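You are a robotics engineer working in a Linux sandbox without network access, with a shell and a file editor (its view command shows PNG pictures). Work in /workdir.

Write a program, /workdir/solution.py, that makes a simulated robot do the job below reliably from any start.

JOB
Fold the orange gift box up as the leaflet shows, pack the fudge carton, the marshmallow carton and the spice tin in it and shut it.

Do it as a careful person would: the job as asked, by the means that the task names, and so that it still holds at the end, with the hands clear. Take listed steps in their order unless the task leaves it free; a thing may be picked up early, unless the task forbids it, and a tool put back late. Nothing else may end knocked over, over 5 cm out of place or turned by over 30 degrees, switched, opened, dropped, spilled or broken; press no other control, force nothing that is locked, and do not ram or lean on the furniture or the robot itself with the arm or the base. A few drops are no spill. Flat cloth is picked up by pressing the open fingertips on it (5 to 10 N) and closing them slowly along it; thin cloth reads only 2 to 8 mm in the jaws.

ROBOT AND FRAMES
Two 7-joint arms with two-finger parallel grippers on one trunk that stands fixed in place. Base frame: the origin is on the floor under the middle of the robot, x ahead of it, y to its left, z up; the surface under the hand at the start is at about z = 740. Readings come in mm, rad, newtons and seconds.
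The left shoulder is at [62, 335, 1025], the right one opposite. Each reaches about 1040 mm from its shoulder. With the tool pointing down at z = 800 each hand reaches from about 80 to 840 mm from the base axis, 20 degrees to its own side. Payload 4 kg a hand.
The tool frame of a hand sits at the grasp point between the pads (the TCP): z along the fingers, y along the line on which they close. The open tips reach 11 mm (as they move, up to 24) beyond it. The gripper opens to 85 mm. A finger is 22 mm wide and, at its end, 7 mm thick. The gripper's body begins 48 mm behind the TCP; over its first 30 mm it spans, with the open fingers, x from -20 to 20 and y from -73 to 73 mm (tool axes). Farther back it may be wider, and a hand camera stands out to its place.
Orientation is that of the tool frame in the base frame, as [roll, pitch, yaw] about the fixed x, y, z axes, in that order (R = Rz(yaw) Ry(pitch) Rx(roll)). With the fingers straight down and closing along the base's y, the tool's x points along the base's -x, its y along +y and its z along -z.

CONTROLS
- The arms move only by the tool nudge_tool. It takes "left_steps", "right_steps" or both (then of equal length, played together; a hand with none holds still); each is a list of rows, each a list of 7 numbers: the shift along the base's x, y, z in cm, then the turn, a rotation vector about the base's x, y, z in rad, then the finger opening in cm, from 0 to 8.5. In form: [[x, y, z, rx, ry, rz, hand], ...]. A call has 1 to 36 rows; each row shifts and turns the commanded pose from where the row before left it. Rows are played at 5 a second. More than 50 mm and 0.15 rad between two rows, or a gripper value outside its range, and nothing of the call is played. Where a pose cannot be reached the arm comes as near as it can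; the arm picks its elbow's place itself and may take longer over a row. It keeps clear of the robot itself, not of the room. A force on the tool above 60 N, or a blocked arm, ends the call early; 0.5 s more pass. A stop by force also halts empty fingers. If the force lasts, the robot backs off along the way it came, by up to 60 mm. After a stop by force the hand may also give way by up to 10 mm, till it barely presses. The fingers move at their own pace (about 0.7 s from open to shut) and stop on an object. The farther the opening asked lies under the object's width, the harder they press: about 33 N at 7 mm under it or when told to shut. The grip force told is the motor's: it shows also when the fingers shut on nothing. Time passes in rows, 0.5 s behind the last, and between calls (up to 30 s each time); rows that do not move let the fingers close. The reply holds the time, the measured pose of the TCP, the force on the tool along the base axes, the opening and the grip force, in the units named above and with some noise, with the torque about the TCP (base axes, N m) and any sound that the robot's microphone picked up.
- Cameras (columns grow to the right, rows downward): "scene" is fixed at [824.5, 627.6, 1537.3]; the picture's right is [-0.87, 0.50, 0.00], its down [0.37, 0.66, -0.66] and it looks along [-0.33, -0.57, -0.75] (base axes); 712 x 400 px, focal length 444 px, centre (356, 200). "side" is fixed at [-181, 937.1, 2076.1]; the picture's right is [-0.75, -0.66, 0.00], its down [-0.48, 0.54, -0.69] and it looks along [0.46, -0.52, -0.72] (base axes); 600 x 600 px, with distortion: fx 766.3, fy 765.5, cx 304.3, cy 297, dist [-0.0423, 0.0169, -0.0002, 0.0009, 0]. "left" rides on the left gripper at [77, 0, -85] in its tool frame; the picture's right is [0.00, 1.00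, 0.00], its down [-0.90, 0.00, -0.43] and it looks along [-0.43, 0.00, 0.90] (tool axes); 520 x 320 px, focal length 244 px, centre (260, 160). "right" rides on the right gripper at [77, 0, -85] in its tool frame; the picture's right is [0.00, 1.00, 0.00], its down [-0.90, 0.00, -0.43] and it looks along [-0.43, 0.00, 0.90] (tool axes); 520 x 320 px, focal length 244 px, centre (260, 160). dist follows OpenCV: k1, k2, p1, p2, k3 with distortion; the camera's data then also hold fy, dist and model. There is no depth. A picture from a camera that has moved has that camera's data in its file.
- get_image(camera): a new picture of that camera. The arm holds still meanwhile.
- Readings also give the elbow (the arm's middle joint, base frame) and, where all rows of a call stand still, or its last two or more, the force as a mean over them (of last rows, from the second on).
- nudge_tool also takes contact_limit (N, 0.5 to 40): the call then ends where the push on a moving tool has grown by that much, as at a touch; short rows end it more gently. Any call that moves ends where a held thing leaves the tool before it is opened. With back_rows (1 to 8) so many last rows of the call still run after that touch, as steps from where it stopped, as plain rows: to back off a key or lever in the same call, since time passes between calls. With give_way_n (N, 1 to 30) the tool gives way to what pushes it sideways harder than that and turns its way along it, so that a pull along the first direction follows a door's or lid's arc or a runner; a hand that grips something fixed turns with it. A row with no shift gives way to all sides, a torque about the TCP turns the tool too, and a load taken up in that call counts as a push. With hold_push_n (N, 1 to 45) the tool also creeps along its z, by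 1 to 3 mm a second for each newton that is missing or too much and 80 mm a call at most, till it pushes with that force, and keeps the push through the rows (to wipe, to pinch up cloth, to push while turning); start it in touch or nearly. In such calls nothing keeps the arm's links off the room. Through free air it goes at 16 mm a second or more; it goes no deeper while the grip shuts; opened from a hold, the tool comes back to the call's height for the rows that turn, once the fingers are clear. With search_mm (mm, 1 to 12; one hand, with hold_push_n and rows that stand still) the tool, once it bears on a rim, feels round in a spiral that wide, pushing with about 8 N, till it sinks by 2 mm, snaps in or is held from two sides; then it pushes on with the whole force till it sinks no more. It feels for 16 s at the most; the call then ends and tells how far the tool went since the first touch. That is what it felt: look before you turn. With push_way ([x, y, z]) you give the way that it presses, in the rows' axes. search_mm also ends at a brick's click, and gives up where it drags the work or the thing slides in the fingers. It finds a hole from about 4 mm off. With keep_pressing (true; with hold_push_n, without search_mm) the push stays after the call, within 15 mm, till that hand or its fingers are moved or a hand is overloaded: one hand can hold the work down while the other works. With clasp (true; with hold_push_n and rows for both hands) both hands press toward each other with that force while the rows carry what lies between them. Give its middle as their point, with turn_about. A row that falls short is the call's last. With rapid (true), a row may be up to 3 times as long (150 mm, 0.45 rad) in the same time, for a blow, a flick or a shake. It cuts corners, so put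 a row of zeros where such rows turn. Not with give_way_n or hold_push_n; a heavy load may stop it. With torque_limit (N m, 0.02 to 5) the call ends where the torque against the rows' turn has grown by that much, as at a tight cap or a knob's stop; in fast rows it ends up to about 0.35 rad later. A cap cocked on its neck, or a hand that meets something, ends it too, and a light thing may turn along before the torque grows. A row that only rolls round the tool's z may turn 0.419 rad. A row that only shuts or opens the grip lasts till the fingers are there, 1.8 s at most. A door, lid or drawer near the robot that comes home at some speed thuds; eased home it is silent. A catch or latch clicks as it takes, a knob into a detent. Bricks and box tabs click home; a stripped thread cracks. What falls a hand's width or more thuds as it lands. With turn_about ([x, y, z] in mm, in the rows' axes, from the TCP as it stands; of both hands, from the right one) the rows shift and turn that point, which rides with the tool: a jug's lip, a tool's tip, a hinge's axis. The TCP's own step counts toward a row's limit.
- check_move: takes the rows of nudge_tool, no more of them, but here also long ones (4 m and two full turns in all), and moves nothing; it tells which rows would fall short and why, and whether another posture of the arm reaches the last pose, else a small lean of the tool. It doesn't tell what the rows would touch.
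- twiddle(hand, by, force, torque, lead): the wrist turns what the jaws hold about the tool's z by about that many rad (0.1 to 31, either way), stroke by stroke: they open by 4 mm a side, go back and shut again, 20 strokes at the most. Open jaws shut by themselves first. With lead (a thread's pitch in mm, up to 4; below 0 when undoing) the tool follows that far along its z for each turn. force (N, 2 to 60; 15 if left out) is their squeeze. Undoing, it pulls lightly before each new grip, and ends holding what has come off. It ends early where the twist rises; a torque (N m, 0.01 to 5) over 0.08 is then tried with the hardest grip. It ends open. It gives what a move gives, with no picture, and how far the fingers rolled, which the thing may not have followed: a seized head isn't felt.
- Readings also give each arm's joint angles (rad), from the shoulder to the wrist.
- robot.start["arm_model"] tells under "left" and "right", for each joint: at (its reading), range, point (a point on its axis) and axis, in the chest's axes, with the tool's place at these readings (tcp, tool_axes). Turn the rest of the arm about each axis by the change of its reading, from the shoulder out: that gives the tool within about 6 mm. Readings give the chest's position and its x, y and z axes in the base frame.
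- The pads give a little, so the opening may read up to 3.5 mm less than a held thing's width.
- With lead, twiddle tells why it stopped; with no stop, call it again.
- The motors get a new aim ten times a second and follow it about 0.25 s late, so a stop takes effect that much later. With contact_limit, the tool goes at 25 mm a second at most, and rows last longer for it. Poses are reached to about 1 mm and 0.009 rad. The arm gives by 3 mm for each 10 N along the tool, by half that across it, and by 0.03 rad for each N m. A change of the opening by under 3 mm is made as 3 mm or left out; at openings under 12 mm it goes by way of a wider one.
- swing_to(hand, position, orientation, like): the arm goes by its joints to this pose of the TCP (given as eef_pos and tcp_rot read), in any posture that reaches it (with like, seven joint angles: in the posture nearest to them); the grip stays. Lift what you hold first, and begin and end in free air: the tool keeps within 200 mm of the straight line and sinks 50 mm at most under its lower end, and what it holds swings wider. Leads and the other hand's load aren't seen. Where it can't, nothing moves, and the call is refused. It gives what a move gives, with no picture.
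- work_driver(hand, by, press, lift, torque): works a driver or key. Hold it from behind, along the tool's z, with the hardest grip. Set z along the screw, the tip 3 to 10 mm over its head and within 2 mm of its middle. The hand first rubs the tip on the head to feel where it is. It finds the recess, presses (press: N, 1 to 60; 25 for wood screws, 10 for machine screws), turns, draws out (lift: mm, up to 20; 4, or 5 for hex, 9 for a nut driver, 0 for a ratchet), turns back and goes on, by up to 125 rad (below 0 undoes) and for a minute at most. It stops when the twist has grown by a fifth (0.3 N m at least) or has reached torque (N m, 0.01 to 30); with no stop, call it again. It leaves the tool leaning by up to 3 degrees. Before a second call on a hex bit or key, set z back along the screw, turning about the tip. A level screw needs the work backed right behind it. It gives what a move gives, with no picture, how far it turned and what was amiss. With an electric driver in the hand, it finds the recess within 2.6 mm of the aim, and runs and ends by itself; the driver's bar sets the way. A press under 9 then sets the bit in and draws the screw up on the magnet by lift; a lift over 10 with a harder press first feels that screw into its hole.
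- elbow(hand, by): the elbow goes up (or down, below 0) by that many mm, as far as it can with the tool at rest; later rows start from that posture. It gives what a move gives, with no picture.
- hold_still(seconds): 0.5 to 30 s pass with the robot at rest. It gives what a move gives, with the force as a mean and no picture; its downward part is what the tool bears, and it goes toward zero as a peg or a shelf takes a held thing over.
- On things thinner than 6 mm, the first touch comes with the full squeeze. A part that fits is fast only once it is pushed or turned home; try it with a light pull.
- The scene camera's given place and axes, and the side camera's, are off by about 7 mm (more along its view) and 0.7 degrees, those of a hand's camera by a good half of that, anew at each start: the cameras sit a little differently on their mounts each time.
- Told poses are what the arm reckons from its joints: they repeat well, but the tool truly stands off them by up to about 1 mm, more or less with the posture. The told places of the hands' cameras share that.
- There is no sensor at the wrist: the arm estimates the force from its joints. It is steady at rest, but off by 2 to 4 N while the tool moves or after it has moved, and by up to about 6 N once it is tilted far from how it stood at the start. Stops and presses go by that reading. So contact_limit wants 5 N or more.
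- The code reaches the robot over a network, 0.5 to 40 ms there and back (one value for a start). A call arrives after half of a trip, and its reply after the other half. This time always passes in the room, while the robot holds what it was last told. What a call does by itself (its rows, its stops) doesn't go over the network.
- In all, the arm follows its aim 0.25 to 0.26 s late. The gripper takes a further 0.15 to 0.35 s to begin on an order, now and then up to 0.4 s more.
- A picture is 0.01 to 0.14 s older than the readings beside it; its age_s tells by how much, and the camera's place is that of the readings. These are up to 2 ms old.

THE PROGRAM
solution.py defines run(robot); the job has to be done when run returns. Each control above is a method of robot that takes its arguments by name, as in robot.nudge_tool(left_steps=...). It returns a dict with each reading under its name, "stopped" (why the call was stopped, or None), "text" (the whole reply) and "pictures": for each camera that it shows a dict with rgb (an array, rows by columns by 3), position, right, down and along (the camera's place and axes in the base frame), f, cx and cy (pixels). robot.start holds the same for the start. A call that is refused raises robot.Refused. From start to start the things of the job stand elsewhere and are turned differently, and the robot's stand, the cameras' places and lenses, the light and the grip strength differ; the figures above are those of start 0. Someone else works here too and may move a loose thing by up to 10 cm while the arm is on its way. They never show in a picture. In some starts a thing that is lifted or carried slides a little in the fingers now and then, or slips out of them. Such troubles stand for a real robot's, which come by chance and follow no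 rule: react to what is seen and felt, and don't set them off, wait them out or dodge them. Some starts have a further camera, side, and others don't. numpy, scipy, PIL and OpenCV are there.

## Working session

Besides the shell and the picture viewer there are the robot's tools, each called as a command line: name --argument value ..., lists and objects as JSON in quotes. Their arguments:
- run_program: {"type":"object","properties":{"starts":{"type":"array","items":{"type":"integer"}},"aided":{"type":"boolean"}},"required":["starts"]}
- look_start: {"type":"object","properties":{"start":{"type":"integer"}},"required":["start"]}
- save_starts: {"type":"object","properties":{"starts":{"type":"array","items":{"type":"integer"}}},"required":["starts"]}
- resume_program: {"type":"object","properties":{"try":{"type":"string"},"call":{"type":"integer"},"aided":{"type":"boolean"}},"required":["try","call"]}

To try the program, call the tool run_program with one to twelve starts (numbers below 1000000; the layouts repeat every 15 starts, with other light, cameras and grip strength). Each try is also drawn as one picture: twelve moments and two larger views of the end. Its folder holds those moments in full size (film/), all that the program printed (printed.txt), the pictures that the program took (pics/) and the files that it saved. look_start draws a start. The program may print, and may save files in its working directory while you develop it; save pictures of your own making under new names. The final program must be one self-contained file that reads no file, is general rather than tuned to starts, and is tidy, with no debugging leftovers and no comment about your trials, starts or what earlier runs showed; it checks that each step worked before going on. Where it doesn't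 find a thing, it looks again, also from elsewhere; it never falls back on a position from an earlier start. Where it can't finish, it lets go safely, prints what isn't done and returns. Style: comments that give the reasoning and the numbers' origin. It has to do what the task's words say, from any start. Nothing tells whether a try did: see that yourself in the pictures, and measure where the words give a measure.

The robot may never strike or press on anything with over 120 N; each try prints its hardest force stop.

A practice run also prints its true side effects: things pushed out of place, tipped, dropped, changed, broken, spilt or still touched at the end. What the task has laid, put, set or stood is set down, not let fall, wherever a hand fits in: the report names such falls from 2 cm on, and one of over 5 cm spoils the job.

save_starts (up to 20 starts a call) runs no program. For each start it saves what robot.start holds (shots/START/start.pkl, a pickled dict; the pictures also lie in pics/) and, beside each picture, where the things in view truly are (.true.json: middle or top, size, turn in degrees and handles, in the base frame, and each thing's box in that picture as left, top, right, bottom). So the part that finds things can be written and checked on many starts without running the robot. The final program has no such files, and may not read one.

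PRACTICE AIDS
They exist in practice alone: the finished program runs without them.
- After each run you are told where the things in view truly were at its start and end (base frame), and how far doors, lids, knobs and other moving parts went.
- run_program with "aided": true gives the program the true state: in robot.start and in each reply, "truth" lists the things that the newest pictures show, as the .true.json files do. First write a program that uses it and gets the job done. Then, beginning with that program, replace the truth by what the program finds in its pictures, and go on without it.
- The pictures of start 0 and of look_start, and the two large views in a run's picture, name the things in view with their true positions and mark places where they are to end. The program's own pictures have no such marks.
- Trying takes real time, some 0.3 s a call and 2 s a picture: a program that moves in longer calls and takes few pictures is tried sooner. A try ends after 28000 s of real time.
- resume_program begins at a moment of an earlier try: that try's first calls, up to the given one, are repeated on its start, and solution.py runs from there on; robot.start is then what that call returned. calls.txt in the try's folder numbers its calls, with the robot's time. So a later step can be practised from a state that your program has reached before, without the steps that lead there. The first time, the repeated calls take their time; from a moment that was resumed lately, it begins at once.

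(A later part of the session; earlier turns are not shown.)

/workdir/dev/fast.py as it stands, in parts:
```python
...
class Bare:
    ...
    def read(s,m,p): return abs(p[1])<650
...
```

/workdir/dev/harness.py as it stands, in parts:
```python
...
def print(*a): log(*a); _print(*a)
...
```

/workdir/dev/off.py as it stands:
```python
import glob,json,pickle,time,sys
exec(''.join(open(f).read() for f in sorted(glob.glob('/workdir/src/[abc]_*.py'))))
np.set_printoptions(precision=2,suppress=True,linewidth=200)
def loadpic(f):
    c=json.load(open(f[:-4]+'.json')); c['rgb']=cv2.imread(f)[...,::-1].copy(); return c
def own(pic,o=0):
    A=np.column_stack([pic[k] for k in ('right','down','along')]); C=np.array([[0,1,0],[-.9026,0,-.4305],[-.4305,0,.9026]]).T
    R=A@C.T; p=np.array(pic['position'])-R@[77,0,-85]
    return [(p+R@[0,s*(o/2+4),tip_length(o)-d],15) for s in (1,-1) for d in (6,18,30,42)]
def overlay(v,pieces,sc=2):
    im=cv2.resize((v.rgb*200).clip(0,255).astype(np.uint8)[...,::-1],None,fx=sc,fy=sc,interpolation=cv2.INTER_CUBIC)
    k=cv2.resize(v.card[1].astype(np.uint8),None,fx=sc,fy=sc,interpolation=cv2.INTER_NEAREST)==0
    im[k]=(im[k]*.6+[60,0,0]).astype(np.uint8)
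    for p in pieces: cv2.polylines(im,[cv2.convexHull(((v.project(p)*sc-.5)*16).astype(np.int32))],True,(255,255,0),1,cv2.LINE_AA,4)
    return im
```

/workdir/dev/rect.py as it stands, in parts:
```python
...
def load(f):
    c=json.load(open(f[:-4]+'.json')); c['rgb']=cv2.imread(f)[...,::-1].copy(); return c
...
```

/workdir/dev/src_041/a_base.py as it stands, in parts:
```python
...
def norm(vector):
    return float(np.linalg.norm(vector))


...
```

```bash
cd /workdir; cat runs/041_start12/log.txt | cut -c1-260 | tail -70; ls runs/041_start12; ls runs/041_start12/film
```

```text
STEP 4 fold in the right ears #112 t=214.40 real=386
  #115 look q0.96 at [470.7  -0.3 -91.1] err[-1.3  1.7 -0.1] fr73/73 ba76/74 li5/7 Rw9/11
  #127 look q0.97 at [473.2  -1.5 -89.4] err[-0.8  0.5 -0.4] fr67 ba72 li5/7 Rfe92/90 Rbe83/84 Rw13/18
STEP 5 fold in the left ears #127 t=250.00 real=445
  #130 look q0.99 at [474.   -2.6 -89.1] err[-0.  -0.6 -0.1] fr68/67 ba71/70 li6/7 Rfe90/90 Rbe84/84 Rw14/18
  #142 look q0.98 at [479.8  -2.4 -95.6] err[-1.2  0.6 -0.6] fr68 ba75 li6/7 Rfe93/90 Rbe84/84 Rw15/18 Lfe98/93 Lbe79/80
STEP 6 raise the left outer wall #142 t=278.60 real=497
  #145 look q0.97 at [480.2  -1.1 -95.5] err[-0.8  1.9 -0.5] fr68/67 ba75/74 li7/7 Rfe93/90 Rbe84/84 Rw18/18 Lfe99/93 Lbe83/80
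  #153 look q0.94 at [459.7  -2.1 -90.1] err[-0.3 -0.1 -0.1] fr68 ba75 li7/7 Rfe94/90 Rbe85/84 Rw17/18 Lfe100/93 Lbe81/80
  #156 look q0.97 at [459.3  -3.1 -89.8] err[-0.7 -1.1  0.2] fr69/68 ba72/73 li8/7 Rfe94/90 Rbe87/84 Rw18/18 Lfe100/93 Lbe81/80
  #165 look q0.98 at [458.8  -1.5 -90.1] err[-1.2  0.5 -0.1] fr70 ba72 li7/7 Rfe94/90 Rbe84/84 Rw16/18 Lfe100/93 Lbe81/80 Lo52/49
STEP 7 raise the right outer wall #165 t=316.50 real=553
  #168 look q0.97 at [458.5  -0.6 -90.2] err[-1.5  1.4 -0.2] fr70/68 ba71/71 li6/7 Rfe95/90 Rbe84 Rw15 Lfe99/93 Lbe82/80 Lo52/49
  #177 look q0.96 at [459.3  -1.6 -90. ] err[-1.7  0.4 -0. ] fr70 ba72 li6 Rfe94/90 Rbe82/84 Rw15/18 Ro51 Lfe99/93 Lbe80/80 Lo52
STEP 8 lock the right inner wall #177 t=336.60 real=587
  #180 look q0.98 at [459.9  -0.6 -90. ] err[-1.1  1.4 -0. ] fr69/68 ba71/71 li7 Rfe95/90 Rbe82/84 Rw17/18 Ro51/47 Lfe100/93 Lbe83/80 Lo55/49
  #188 look q0.94 at [520.4  -0.9 -90.3] err[ 0.4  0.1 -0.3] fr71 ba71 li7 Rfe91/90 Rbe83/84 Rw17/18 Ro51 Lfe96/93 Lbe82/80 Lo52
  #191 look q0.97 at [518.8   0.5 -90.2] err[-1.2  1.5 -0.2] fr72/70 ba70/71 li7/7 Rfe91 Rbe83 Rw17/18 Ro50 Lfe96/93 Lbe82/80 Lo52/48
  #195 inner_wall:1201 TEXT ['stopped in row 13 (right hand): the held thing left the tool; the commanded pose is now the measured one']
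  #200 look q0.99 at [524.8   8.8 -90.2] err[-0.2 -1.2 -0.2] fr85/83 ba82/83 li6/4 Rfe91/90 Rbe83/90 Rw18/14 Ro90/90 Rt90/69 Ri88/111 Lfe97/93 Lbe82 Lo40
  #203 inner_wall:1217 TEXT ['heard: click, click']
  #203 force {1: 2, -1: 40}
  #209 look q0.98 at [525.   10.6 -89.8] err[-1.   0.6  0.2] fr89 ba86 Rfe91 Rbe84 Rw13/14 Ro90/90 Rt91/95 Ri87 Lfe96/92 Lbe84/81 Lo41/38
STEP 9 lock the left inner wall #209 t=406.80 real=708
  #212 look q0.99 at [525.8   9.3 -89.6] err[-0.2 -1.7  0.4] fr89/87 ba86/86 Rfe91/90 Rbe85/90 Rw13/14 Ro91/90 Rt90/95 Ri87/86 Lfe96 Lbe84 Lo39
  #221 look q0.99 at [536.    3.  -89.8] err[0.  2.  0.2] fr88/88 ba87/87 Rfe92 Rbe86 Rw13/14 Ro89 Rt90 Ri87/86 Lfe96/90 Lbe84/90 Lo90/89 Lt90/79 Li88/90
  #223 inner_wall:1216 TEXT ['heard: click, click']
  #224 force {1: 34, -1: 1}
  #230 look q0.98 at [538.7  -0.1 -89.6] err[ 0.7 -0.1  0.4] fr87 ba92 Rfe93/90 Rbe87 Rw13/14 Ro92/90 Rt90/93 Ri87/87 Lfe96 Lbe84 Lo91/90 Lt88/95 Li87/86
STEP 10 pack the fudge carton #230 t=441.60 real=776
  #232 fudge [0.79, 0.62, 0.4] [698.6 350.3 -14.1] 42 [ 1.6 -0.7 -0.1]
  #232 marsh [0.86, 0.67] [580.7 350.1 -10.5] 42 [ 1.7  0.1 -0.5]
  #241 set_down:797 TEXT ["stopped in row 5 (left hand): the force on the tool changed by as much as was asked; the commanded pose now lies on the row's line, as far along as the tool got"]
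  #244 fudge [0.4, 0.4, 0.35] no
pack the fudge carton: the fudge carton is not seen where it was put
  #251 look q0.98 at [540.  -15.7 -94.3] err[ 1.   0.3 -0.3] fr87 ba92 Rfe93/90 Rbe87/90 Rw13/14 Ro92/90 Rt90/93 Ri87/87 Lfe96 Lbe86 Lo91/90 Lt88/94 Li87
STEP 11 pack the marshmallow carton #251 t=481.60 real=835
  #253 fudge [0.4, 0.38, 0.37] no
  #253 marsh [0.78, 0.62] [579.5 349.9 -10.5] 42 [ 0.5 -0.1 -0.5]
  #262 set_down:797 TEXT ["stopped in row 3 (left hand): the force on the tool changed by as much as was asked; the commanded pose now lies on the row's line, as far along as the tool got"]
  #265 fudge [0.4, 0.39, 0.33] no
  #265 marsh [0.85, 0.63] [539.8 -13.1  -5.1] 42 [-1.2 -0.1 -0.1]
  #268 look q0.97 at [538.4 -26.9 -99.8] err[0.4 0.1 0.2] fr88 ba91 Rfe92 Rbe88/90 Rw14/14 Ro92/90 Rt90/93 Ri87/87 Lfe96/90 Lbe88 Lo92/90 Lt88/94 Li87
STEP 12 pack the spice tin #268 t=515.20 real=891
  #270 fudge [0.4, 0.4, 0.37] no
  #270 spice [0.78] [ 595.6 -390.2    0. ] 49 [  0.6   1.8 -50. ]
  #277 pack:859 TEXT ["stopped in row 2 (right hand): the force on the tool changed by as much as was asked; the commanded pose now lies on the row's line, as far along as the tool got"]
pack the spice tin: the spice tin met something on its way into the box
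  #278 try_to:1330 TEXT ["stopped in row 1 (right hand): the force on the tool changed by as much as was asked; the commanded pose now lies on the row's line, as far along as the tool got"]
  #285 look q0.98 at [545.3 -11.5 -94.7] err[ 0.3 -0.5  0.3] fr89 ba93 Rfe90 Rbe90 Rw18/19 Ro92/90 Rt90/93 Ri87 Lfe96/90 Lbe88/90 Lo90/90 Lt88/94 Li87/85
pack the spice tin: not done yet
  #287 fudge [0.39, 0.35, 0.32] no
  #297 spice [0.73, 0.7, 0.66] [525.5 -73.    0. ] 49 [-0.5 -1.   0. ]
pack the spice tin: there is no way to grip the spice tin
  #302 look q0.98 at [543.6 -10.9 -95. ] err[-1.4  0.1 -0. ] fr92 ba90 li6/5 Rfe91 Rbe90/90 Rw16/19 Ro93/90 Rt90/93 Ri87 Lfe96/90 Lbe88 Lo93/90 Lt88/94 Li87/85
STEP 13 fold the tuck flap #302 t=561.70 real=959
  #305 look q0.95 at [543.5  -9.3 -95.1] err[-1.5  1.7 -0.1] fr91/89 ba89 li5/5 Rfe91/90 Rbe90 Rw18 Ro88/90 Rt90/93 Ri87/87 Lfe96/90 Lbe88 Lo91/90 Lt88/94 Li87/85
  #313 look q0.99 at [520.5  -1.7 -90.3] err[-1.5  0.3 -0.3] fr93 ba89 li6/4 Rfe91 Rbe90/90 Rw19/19 Ro91/90 Rt90/92 Ri87/87 Lfe96 Lbe88 Lo89/90 Lt88/94 Li87/86
  #316 look q0.99 at [521.9  -2.4 -90.1] err[-0.1 -0.4 -0.1] fr93/91 ba88/90 li6/4 Rfe91/90 Rbe90/90 Rw19/19 Ro91/90 Rt90/92 Ri87/87 Lfe96 Lbe88 Lo86 Lt88 Li87
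  #330 look q0.99 at [523.2  -3.1 -90.9] err[-0.8 -0.1  0.1] fr92 ba90 tu58/59 Rfe91 Rbe90/90 Rw19/19 Ro93/90 Rt90/94 Ri87/86 Lfe97 Lbe88 Lo91/90 Lt88/94 Li87/86
STEP 14 fold the lid's left flap #330 t=613.40 real=1049
  #333 look q0.99 at [523.   -4.1 -90.7] err[-1.  -1.1  0.3] fr93/91 ba90/90 tu61/59 Rfe91/90 Rbe91/90 Rw19/19 Ro96/90 Rt90/94 Ri87/86 Lfe97 Lbe88 Lo89 Lt87 Li87
  #343 look q0.98 at [524.1  -4.4 -91.4] err[ 0.1  0.6 -0.4] fr92 ba91 tu59/59 Rfe91 Rbe91/90 Rw19/19 Ro92/90 Rt90/92 Ri87/87 Lfe98 Lbe89 Lw84/86 Lo92/90 Lt87/94 Li87/86
STEP 15 fold the lid's right flap #343 t=636.80 real=1090
  #346 look q1.00 at [524.8  -3.4 -91.5] err[ 0.8  1.6 -0.5] fr90/91 ba90/89 tu59/59 Rfe91 Rbe91 Rw18/19 Ro88 Rt90 Ri87 Lfe97/90 Lbe89/90 Lw85/86 Lo91/90 Lt88/94 Li87/86
  #357 look q1.00 at [541.4  -4.2 -91. ] err[ 0.4 -0.2  0. ] fr88 ba95 li3/6 tu59/59 Rfe92/90 Rbe91 Rw93/92 Ro93/90 Rt90/92 Ri87/88 Lfe98/90 Lbe90 Lw84/85 Lo92/90 Lt87/92 Li87
STEP 16 shut the lid #357 t=664.20 real=1141
  #360 look q0.98 at [541.8  -2.8 -90.9] err[0.8 1.2 0.1] fr89/89 ba93/90 li3/6 tu59/59 Rfe92 Rbe91 Rw92/92 Ro88 Rt89 Ri87 Lfe98/90 Lbe90/90 Lw84/85 Lo91/90 Lt87/92 Li87/87
  #370 look q1.00 at [535.1  -5.8 -93.8] err[-0.9  0.2  0.2] fr90 ba93 li92 tu89 Rfe92 Rbe91/90 Rw92/92 Ro91/90 Rt89/92 Ri87/88 Lfe98/90 Lbe90/90 Lw84/89 Lo89/90 Lt86/92 Li87/87
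STEP 17 END #370 t=690.90 real=1187
calls.txt
film
film.png
joints.json
log.txt
pics
printed.txt
solution.py
state_0.json
state_1.json
state_10.json
state_11.json
state_12.json
state_13.json
state_14.json
state_15.json
state_16.json
state_17.json
state_2.json
state_3.json
state_4.json
state_5.json
state_6.json
state_7.json
state_8.json
state_9.json
00_0s.png
01_43s.png
02_73s.png
03_102s.png
04_137s.png
05_176s.png
06_236s.png
07_294s.png
08_380s.png
09_473s.png
10_586s.png
11_691s.png
```

```bash
cd /workdir; ls runs/041_start12/pics | tail -50 | tr '\n' ' '; cat dev/mont.py; for s in 3 7; do echo; echo == $s; grep -A45 "STEP 10" runs/041_start$s/log.txt | cut -c1-200 | grep -v "^STEP 1[4-7]" | head -32; done
```

```text
324_left.json 324_left.png 326_right.json 326_right.png 329_right.json 329_right.png 330_left.json 330_left.png 332_right.json 332_right.png 333_left.json 333_left.png 336_right.json 336_right.png 337_left.json 337_left.png 341_right.json 341_right.png 342_left.json 342_left.png 345_right.json 345_right.png 352_right.json 352_right.png 353_left.json 353_left.png 357_left.json 357_left.png 370_right.json 370_right.png 371_left.json 371_left.png 375_left.json 375_left.png 384_right.json 384_right.png 385_left.json 385_left.png 388_right.json 388_right.png 399_right.json 399_right.png 400_left.json 400_left.png 403_right.json 403_right.png 413_right.json 413_right.png 414_left.json 414_left.png import sys
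from PIL import Image, ImageDraw
# usage: mont.py out cols scale files...
out,cols,sc=sys.argv[1],int(sys.argv[2]),float(sys.argv[3]); fs=sys.argv[4:]
ims=[Image.open(f).convert('RGB') for f in fs]
ims=[i.resize((int(i.width*sc),int(i.height*sc)),Image.LANCZOS) for i in ims]
w=max(i.width for i in ims);h=max(i.height for i in ims)
W=Image.new('RGB',(w*cols,h*((len(ims)+cols-1)//cols)))
for k,(i,f) in enumerate(zip(ims,fs)):
    ImageDraw.Draw(i).text((3,3),f.split('/')[-1],fill=(0,255,255)); W.paste(i,((k%cols)*w,(k//cols)*h))
W.save(out)

== 3
STEP 10 pack the fudge carton #237 t=466.20 real=811
  #239 fudge [0.87, 0.42, 0.35] [520.5 378.4 -31.5] 42 [-0.5  0.4  0.5]
  #239 marsh [0.8] [600.6 411.4 -90. ] 42 [-0.4  0.4  1. ]
  #251 fudge [0.28, 0.23] no
pack the fudge carton: the fudge carton is not seen where it was put
  #258 look q0.97 at [526.4  -2.  -88.6] err[ 1.4 -1.   0.4] fr90 ba88 Rfe94/90 Rbe88 Rw15/14 Ro91/90 Rt96/92 Ri87/87 Lfe90 Lbe82 Lo90/90 Lt94/95 Li87/86
STEP 11 pack the marshmallow carton #258 t=503.60 real=858
  #260 fudge [0.28, 0.26, 0.23] no
  #260 marsh [0.81] [600.5 412.2 -90.6] 42 [-0.5  1.2  0.4]
  #269 set_down:797 TEXT ["stopped in row 3 (left hand): the force on the tool changed by as much as was asked; the commanded pose now lies on the row's line, as far along as the tool got"]
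  #272 fudge [0.24, 0.2] no
  #272 marsh [0.86, 0.67] [526.6  -1.4   1.5] 42 [-0.4  1.6 -0.5]
  #275 look q0.95 at [527.5   3.8 -88.8] err[ 2.5 -0.2  0.2] fr89 ba88 Rfe96 Rbe88 Rw15/14 Ro91/90 Rt97/92 Ri87 Lfe90/90 Lbe82/90 Lo90/90 Lt94/94 Li87/86
STEP 12 pack the spice tin #275 t=533.80 real=904
  #277 fudge [0.34, 0.31, 0.3] no
  #277 spice [0.77, 0.42] [ 728.6 -399.1    0. ] 49 [-1.4 -1.1 24. ]
  #286 set_down:797 TEXT ["stopped in row 6 (right hand): the force on the tool changed by as much as was asked; the commanded pose now lies on the row's line, as far along as the tool got"]
  #289 fudge [0.51, 0.5, 0.44] no
  #289 marsh [0.86, 0.69] [526.7  -2.3   1.5] 42 [-0.3 -0.3  0.5]
  #289 spice [0.83] [517.6 -48.6   0. ] 49 [ -0.4  -1.6 -23. ]
  #292 look q0.97 at [525.2   4.3 -88.6] err[0.2 0.3 0.4] fr91 ba88 Rfe96/90 Rbe82 Rw15/14 Ro91/90 Rt97/92 Ri87/87 Lfe89 Lbe83 Lo90/90 Lt94/94 Li87/86
STEP 13 fold the tuck flap #292 t=565.80 real=959
  #296 look q1.00 at [526.    4.2 -88.6] err[1.  0.2 0.4] fr90/89 ba89/89 Rfe96/90 Rbe82/90 Rw14/14 Ro91/90 Rt97/92 Ri87/87 Lfe89 Lbe84 Lo84 Lt94 Li87
  #310 look q0.95 at [525.4   3.9 -88.6] err[ 1.4 -1.1  0.4] fr89 ba88 tu68/69 Rfe97/90 Rbe83 Rw12/14 Ro91/90 Rt98/90 Ri88/89 Lfe90 Lbe82 Lo90/90 Lt95/94 Li87/86
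  #313 look q0.99 at [523.6   4.9 -88.6] err[-0.4 -0.1  0.4] fr91/89 ba89/89 tu70/69 Rfe97/90 Rbe84/90 Rw12/14 Ro91/90 Rt98/90 Ri88/89 Lfe90 Lbe85 Lo89 Lt95 Li87
  #323 look q0.98 at [524.8   4.6 -89.1] err[-0.2 -0.4 -0.1] fr90 ba90 tu68/68 Rfe96/90 Rbe84 Rw10/14 Ro89/90 Rt99/89 Ri89/90 Lfe91 Lbe84 Lw85/85 Lo91/90 Lt95/93 Li87/86
  #326 look q1.00 at [526.4   3.8 -89.1] err[ 1.4 -1.2 -0.1] fr89/90 ba90/89 tu67/68 Rfe97 Rbe85 Rw11/14 Ro89 Rt99 Ri88 Lfe91/90 Lbe84/90 Lw83/85 Lo90/90 Lt95/93 Li87/86
  #336 look q0.98 at [543.1   4.  -88.5] err[2.1 0.  0.5] fr88 ba90 tu67/67 Rfe96/90 Rbe84 Rw82/81 Ro91/90 Rt99/89 Ri88/90 Lfe91 Lbe82 Lw81/82 Lo90/90 Lt95/92 Li87/87
  #339 look q0.99 at [542.6   3.5 -88.6] err[ 1.6 -0.5  0.4] fr89/89 ba90/90 tu67/67 Rfe96 Rbe86 Rw82/81 Ro87 Rt98 Ri87 Lfe91/90 Lbe82/90 Lw80/82 Lo89/90 Lt95/92 Li87/87
  #349 look q0.98 at [530.7   0.1 -94.2] err[ 0.7 -0.9 -0.2] fr89 ba92 li94 tu89 Rfe96/90 Rbe86/90 Rw82/89 Ro90/90 Rt99/89 Ri88/91 Lfe91/90 Lbe86 Lw80/88 Lo90/90 Lt95/94 Li87/86

== 7
STEP 10 pack the fudge carton #252 t=508.40 real=904
  #254 fudge [0.9, 0.72, 0.5] [490.1 350.3  51. ] 42 [0.1 1.3 0. ]
  #254 marsh [0.51, 0.36] no
  #263 set_down:797 TEXT ["stopped in row 6 (left hand): the force on the tool changed by as much as was asked; the commanded pose now lies on the row's line, as far along as the tool got"]
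  #266 fudge [0.41, 0.4, 0.33] no
pack the fudge carton: the fudge carton is not seen where it was put
  #273 look q0.97 at [543.4  -4.2 -91.3] err[ 1.4 -0.2 -0.3] fr90 ba90 Rfe88/90 Rbe87/90 Rw17/17 Ro90/90 Rt93/85 Ri87/94 Lfe94 Lbe86 Lo90/90 Lt92/94 Li87
STEP 11 pack the marshmallow carton #273 t=542.40 real=956
  #275 fudge [0.43, 0.41, 0.39] no
  #275 marsh [0.79, 0.64] [610.9 349.8 -29.1] 42 [-1.1  0.8 -0.1]
  #284 set_down:797 TEXT ["stopped in row 4 (left hand): the force on the tool changed by as much as was asked; the commanded pose now lies on the row's line, as far along as the tool got"]
  #287 fudge [0.41, 0.41, 0.39] no
  #287 marsh [0.86, 0.65] [546.   -6.   -1.5] 42 [ 1.   1.  -0.5]
  #290 look q0.97 at [544.3  -9.7 -95.1] err[ 0.3  0.3 -0.1] fr90 ba89 Rfe88 Rbe88/90 Rw17/17 Ro90/90 Rt93/85 Ri87/94 Lfe94/90 Lbe86 Lo91/90 Lt92/94 Li87
STEP 12 pack the spice tin #290 t=579.80 real=1013
  #292 fudge [0.4, 0.4, 0.37] no
  #292 spice [0.8] [ 540.8 -447.7    0. ] 49 [ -0.2   0.3 -45. ]
  #301 set_down:797 TEXT ["stopped in row 6 (right hand): the force on the tool changed by as much as was asked; the commanded pose now lies on the row's line, as far along as the tool got"]
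  #304 fudge [0.47, 0.47, 0.46] no
  #304 marsh [0.89, 0.69] [548.6  -1.1   2.1] 42 [-0.4  0.9  0.1]
  #304 spice [0.87, 0.58] [529.8 -59.9   0. ] 49 [-0.2  1.1 86. ]
  #307 look q0.97 at [548.1  -3.4 -92. ] err[1.1 0.6 0. ] fr91 ba89 Rfe85 Rbe87 Rw20/20 Ro90/90 Rt93/85 Ri87/94 Lfe94/90 Lbe87 Lo90/90 Lt92/94 Li87/86
STEP 13 fold the tuck flap #307 t=611.10 real=1060
  #310 look q0.98 at [548.4  -3.4 -91.9] err[1.4 0.6 0.1] fr90/89 ba89/89 Rfe86/90 Rbe87 Rw20 Ro88/90 Rt93/85 Ri87/94 Lfe94/90 Lbe87 Lo90/90 Lt92/94 Li87/86
  #318 look q0.99 at [520.8  -0.  -89.9] err[-0.2  1.   0.1] fr92 ba89 Rfe86 Rbe87/90 Rw20/20 Ro89/90 Rt93/85 Ri87/94 Lfe94 Lbe88 Lo91/90 Lt93/94 Li87/86
  #321 look q0.99 at [522.3  -1.2 -89.7] err[ 1.3 -0.2  0.3] fr91/90 ba88/89 Rfe86/90 Rbe87/90 Rw21/20 Ro90/90 Rt93/85 Ri87/94 Lfe93 Lbe87 Lo83 Lt93 Li87
  #335 look q0.97 at [522.4  -1.1 -89.8] err[ 1.4 -0.1  0.2] fr90 ba90 tu66/67 Rfe86 Rbe88/90 Rw20/20 Ro91/90 Rt93/84 Ri87/96 Lfe91 Lbe88 Lo90/90 Lt93/94 Li87/86
  #338 look q0.99 at [520.7  -1.6 -89.7] err[-0.3 -0.6  0.3] fr91/90 ba90/89 tu66/67 Rfe86/90 Rbe88/90 Rw20/20 Ro90/90 Rt93/84 Ri87/96 Lfe91 Lbe87 Lo88 Lt93 Li87
  #348 look q0.94 at [522.8  -1.1 -90.4] err[ 0.8 -0.1 -0.4] fr90 ba91 tu66/67 Rfe87 Rbe89/90 Rw18/20 Ro89/90 Rt93/82 Ri87/97 Lfe91 Lbe88 Lw87/87 Lo90/90 Lt93/93 Li87/86
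  #351 look q1.00 at [523.9  -0.4 -90.5] err[ 1.9  0.6 -0.5] fr90/90 ba90/89 tu67/67 Rfe87 Rbe89 Rw19/20 Ro87 Rt93 Ri87 Lfe91/90 Lbe88/90 Lw86/87 Lo90/90 Lt93/93 Li87/86
  #361 look q1.00 at [538.9  -1.2 -89.8] err[1.9 0.8 0.2] fr87 ba92 tu64/64 Rfe88/90 Rbe89 Rw91/92 Ro90/90 Rt94/82 Ri87/97 Lfe91 Lbe88 Lw85/86 Lo90/90 Lt93/92 Li87/87
  #364 look q0.99 at [538.7  -1.2 -89.7] err[1.7 0.8 0.3] fr90/90 ba91/90 tu63/64 Rfe88 Rbe89 Rw91/92 Ro87 Rt94 Ri87 Lfe91/90 Lbe88/90 Lw85/86 Lo90/90 Lt93/92 Li87/87
```

View /workdir/runs/041_start7/film.png

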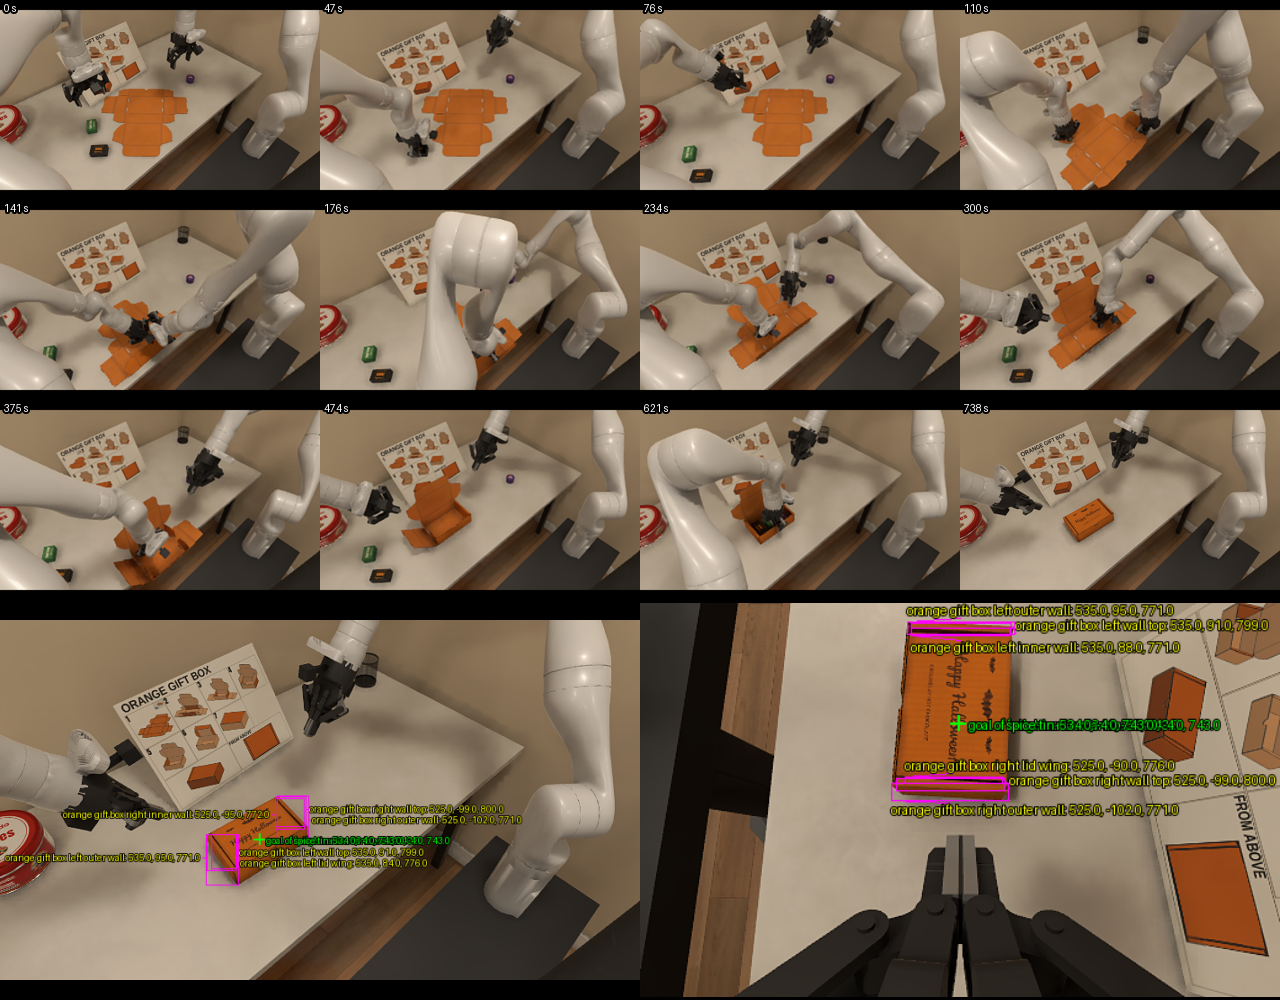

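```bash
cd /workdir; ls; ls *.png 2>/dev/null | head -50; ls runs/041_start7/film
```

```text
__pycache__
dev
pics
runs
shots
solution.py
src
start0
tmp_a.png
tmp_a.png
00_0s.png
01_47s.png
02_76s.png
03_110s.png
04_141s.png
05_176s.png
06_234s.png
07_300s.png
08_375s.png
09_474s.png
10_621s.png
11_738s.png
```

```bash
cd /workdir; cat > dev/t15.py <<'E'
exec(open('/workdir/dev/off.py').read())
# find the picture in which the leaflet is largest: white pixels count
best=[]
for f in glob.glob('/workdir/runs/041_start7/pics/*_*.png'):
    if 'left' not in f and 'right' not in f: continue
    c=json.load(open(f[:-4]+'.json'))
    a=np.array(c['along']); p=np.array(c['position']); d=np.array([760,0,850])-p
    best.append((float(a@d/norm(d)),norm(d),f))
for b in sorted(best,reverse=True)[:8]: print(b)
E
python dev/t15.py; ls pics | head
```

```text
(0.9176006521856604, 490.4022124746176, '/workdir/runs/041_start7/pics/042_right.png')
(0.9133342488990284, 421.0839464999823, '/workdir/runs/041_start7/pics/349_left.png')
(0.910973509236951, 423.5555217441983, '/workdir/runs/041_start7/pics/331_left.png')
(0.9099555147684172, 424.0407291758658, '/workdir/runs/041_start7/pics/312_right.png')
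(0.9089165057111144, 425.92732948238955, '/workdir/runs/041_start7/pics/290_right.png')
(0.9084072799224752, 431.12840314690465, '/workdir/runs/041_start7/pics/313_left.png')
(0.9079732587173516, 428.52843546257225, '/workdir/runs/041_start7/pics/330_right.png')
(0.9065406032359877, 428.275775639949, '/workdir/runs/041_start7/pics/291_left.png')
all.png
items.png
pins.png
```

```bash
cd /workdir; python dev/mont.py tmp_a.png 2 2 runs/041_start7/pics/{042_right,349_left,312_right,290_right}.png
```

```text
(no output)
```

View /workdir/tmp_a.png

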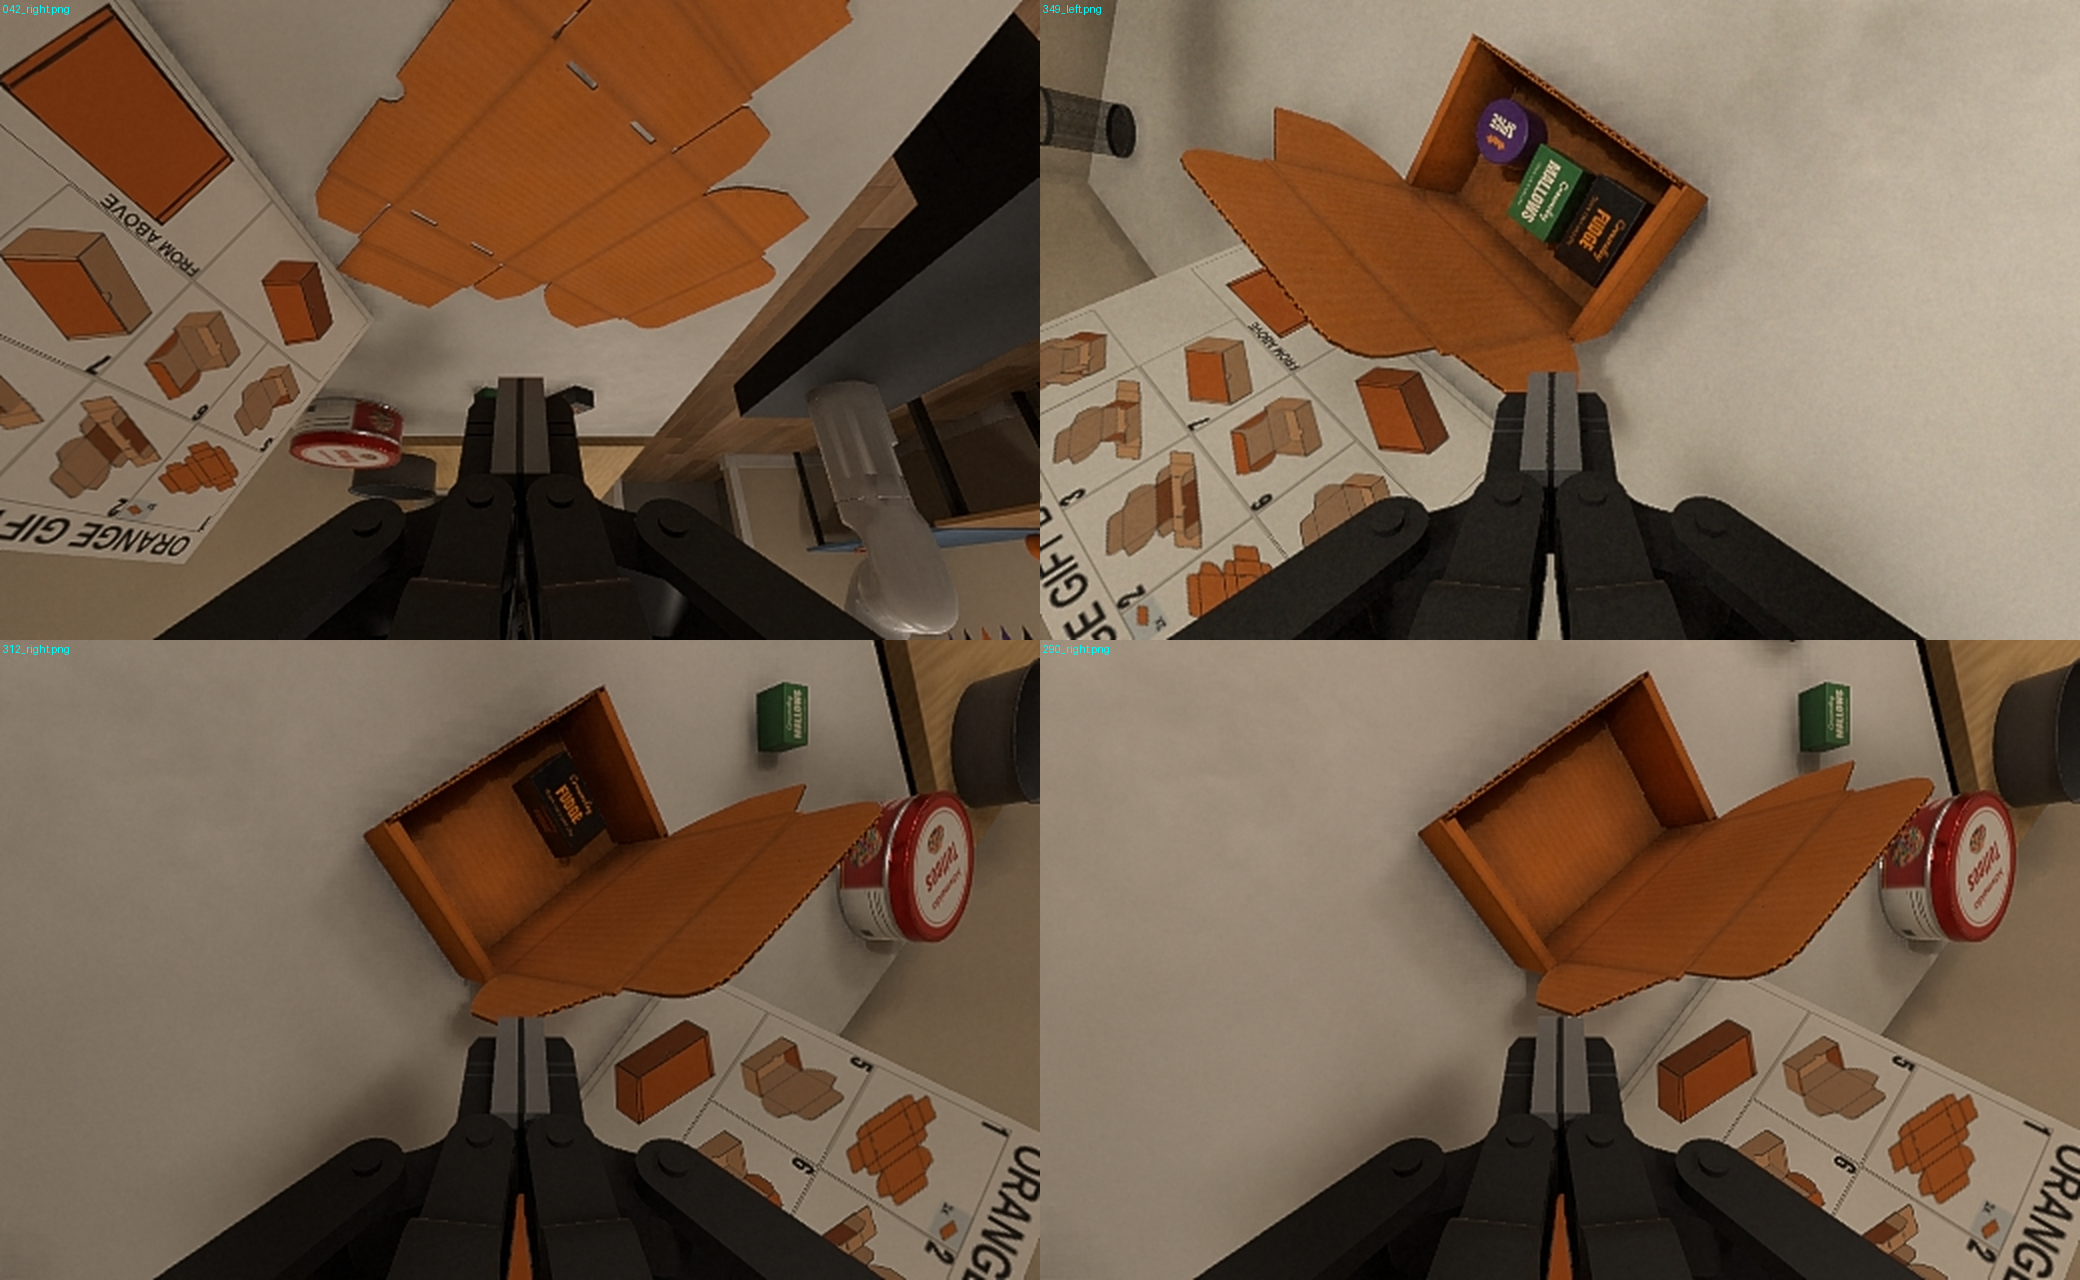

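```bash
cd /workdir; cat dev/t11.py; cat dev/t10.py | head -30; wc -l dev/items2.py; ls runs/041_start12/pics | grep png | tr '\n' ' ' | cut -c1-1500
```

```text
exec(open('/workdir/dev/off.py').read()); exec(open('/workdir/dev/items2.py').read())
sys.path.insert(0,'dev'); from layouts import layout
XE=[340,391,342,390,437,392,482,280,489,339,290,295,437,320,335]
items=[Item("fudge carton","warm",(70,42,30)),Item("marshmallow carton","green",(60,42,32)),Item("spice tin","purple",(49,49,32),True)]
res=[]; t0=time.time()
for d in sorted(glob.glob('runs/03[78]_*')+glob.glob('runs/040*')):
    n=int(d.split('start')[1]); T=layout(n%15); b=T['orange gift box']; eyes={'left':Eye(),'right':Eye()}; vs=[]
    F=[f for f in sorted(glob.glob(d+'/pics/*.png')) if '/000_' not in f][:6 if '040' in d else 99]
    if d.endswith('040_start3'): F=[f for f in sorted(glob.glob(d+'/pics/*.png')) if '/000_' not in f and int(f.split('/')[-1][:3])<46]
    for f in F:
        p=loadpic(f); v=View(p,eyes[f.split('_')[-1][:-4]],own(p)); v.file=f; vs.append(v)
        r,g,bl=cv2.GaussianBlur(v.rgb,(0,0),.7).transpose(2,0,1); v.warm=(r>1.2*bl)&(r>1.1*g)&(r>.15); v.edges=edges_of(v)
    fit(box_solid,np.r_[b['centre'][:2],b['yaw'],np.zeros(len(CREASES))],np.r_[50,50,20,np.zeros(len(CREASES))],[(v,v.card) for v in vs[:6]],eyes=list(eyes.values()))
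    for it in items:
        t=T.get(it.name)
        if not t: continue
        for v in vs:
            c=v.project(np.array(t['centre'],float)); vis=25<c[0]<495 and 25<c[1]<295 and not v.robot[int(c[1]),int(c[0])] and norm(v.told_place-t['centre'])<600
            S=sightings2(it,v,lambda p:0,lambda p:abs(p[1])<620 and 0<p[0]-XE[n%15]<470); hit=False
            for s,pl,lie,st in S:
                e=norm(pl[:2]-t['centre'][:2]); a=0 if it.is_round else abs(wrap(pl[2]-t['yaw'],180)); hit|=e<8
                res.append(dict(f=v.file,item=it.name[0],s=s,e=e,a=a,st=st,pl=pl,c=c))
            if vis and not hit: res.append(dict(f=v.file,item=it.name[0],s=0,e=-1,a=0,st=None,c=c))
pickle.dump(res,open('/tmp/res.pkl','wb')); print(time.time()-t0)
for k in 'fms':
    R=[r for r in res if r['item']==k]; G=[r for r in R if 0<=r['e']<6 and r['a']<8]; B=[r for r in R if r['e']>=6 or r['a']>=8]
    print(k,'good',len(G),'score pct',np.percentile([r['s'] for r in G],[0,10,50,100]),'err',np.percentile([r['e'] for r in G],[50,90,100]),'ang',np.percentile([r['a'] for r in G],[50,90,100]))
    print('  stats min/max',np.min([r['st'] for r in G],0),np.max([r['st'] for r in G],0))
    print('  bad',len(B)); 
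    for r in sorted(B,key=lambda r:-r['s'])[:8]: print('    ',r['f'][5:],round(r['s'],2),round(r['e']),round(r['a']),r['st'])
    print('  missed',[r['f'][9:].replace('pics/','') for r in R if r['e']<0])
exec(open('/workdir/dev/off.py').read())
d=sys.argv[1]; st=json.load(open(f'{d}/state_0.json')); eyes={}
for h,(w,m) in st['eyes'].items(): e=Eye(); e.white=np.float32(w); e.mount=np.array(m); eyes[NAME[int(h)]]=e
item={'f':Item("fudge carton", "black", (70, 42, 30)),'m':Item("m", "green", (60, 42, 32)),'t':Item("t", "purple", (49, 49, 32), True)}[sys.argv[2]]
at=np.array([float(sys.argv[3]),float(sys.argv[4]),755]); tiles=[]
for f in sorted(glob.glob(f'{d}/pics/*_left.png')+glob.glob(f'{d}/pics/*_right.png'))[2:int(sys.argv[5])]:
    p=loadpic(f); v=View(p,eyes[f[:-4].split('_')[-1]],own(p)); c=v.project(at).astype(int)
    if not (0<c[0]<520 and 0<c[1]<320): continue
    S=item_sightings(item,v,lambda p:0,lambda p:norm(p[:2]-at[:2])<80); s=max(S,key=lambda s:s[0],default=None)
    im=(v.rgb*200).clip(0,255).astype(np.uint8)[...,::-1]; mk=np.dstack([getattr(v,item.colour)*255,v.robot*255,v.orange*255]).astype(np.uint8)
    sc=4; col=[]
    for a in (im,mk):
        a=cv2.resize(a,None,fx=sc,fy=sc,interpolation=cv2.INTER_NEAREST)
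        if s: cv2.polylines(a,[cv2.convexHull((v.project(item_solid(s[1],*s[2])[0])*sc).astype(np.int32))],True,(0,255,255),1)
        a=np.pad(a,((140,140),(140,140),(0,0))); col.append(a[c[1]*sc+30:c[1]*sc+250,c[0]*sc+30:c[0]*sc+250].copy())
    cv2.putText(col[1],f'{f.split("/")[-1][:5]} {s and round(s[0],2)}',(2,14),0,.5,(255,255,255)); tiles.append(np.vstack(col))
tiles=tiles[:12]; tiles+=[tiles[0]*0]*(-len(tiles)%6)
cv2.imwrite('pics/items.png',np.vstack([np.hstack(tiles[i:i+6]) for i in range(0,len(tiles),6)]))
42 dev/items2.py
000_left.png 000_right.png 000_scene.png 000_side.png 004_right.png 005_left.png 008_right.png 009_left.png 011_right.png 012_left.png 017_right.png 018_left.png 021_left.png 033_left.png 046_right.png 047_left.png 050_right.png 051_left.png 058_right.png 059_left.png 063_right.png 072_right.png 073_left.png 077_right.png 085_right.png 086_left.png 089_right.png 103_right.png 104_left.png 107_right.png 115_right.png 116_left.png 120_right.png 134_right.png 135_left.png 139_right.png 152_right.png 153_left.png 156_left.png 169_right.png 170_left.png 173_right.png 181_right.png 182_left.png 185_left.png 194_right.png 195_left.png 198_right.png 207_right.png 208_left.png 211_right.png 219_right.png 220_left.png 223_right.png 233_left.png 242_right.png 243_left.png 246_left.png 256_right.png 264_right.png 265_left.png 268_left.png 281_left.png 287_right.png 288_left.png 290_left.png 303_left.png 305_right.png 306_left.png 308_right.png 323_right.png 324_left.png 326_right.png 329_right.png 330_left.png 332_right.png 333_left.png 336_right.png 337_left.png 341_right.png 342_left.png 345_right.png 352_right.png 353_left.png 357_left.png 370_right.png 371_left.png 375_left.png 384_right.png 385_left.png 388_right.png 399_right.png 400_left.png 403_right.png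 413_right.png 414_left.png 
```

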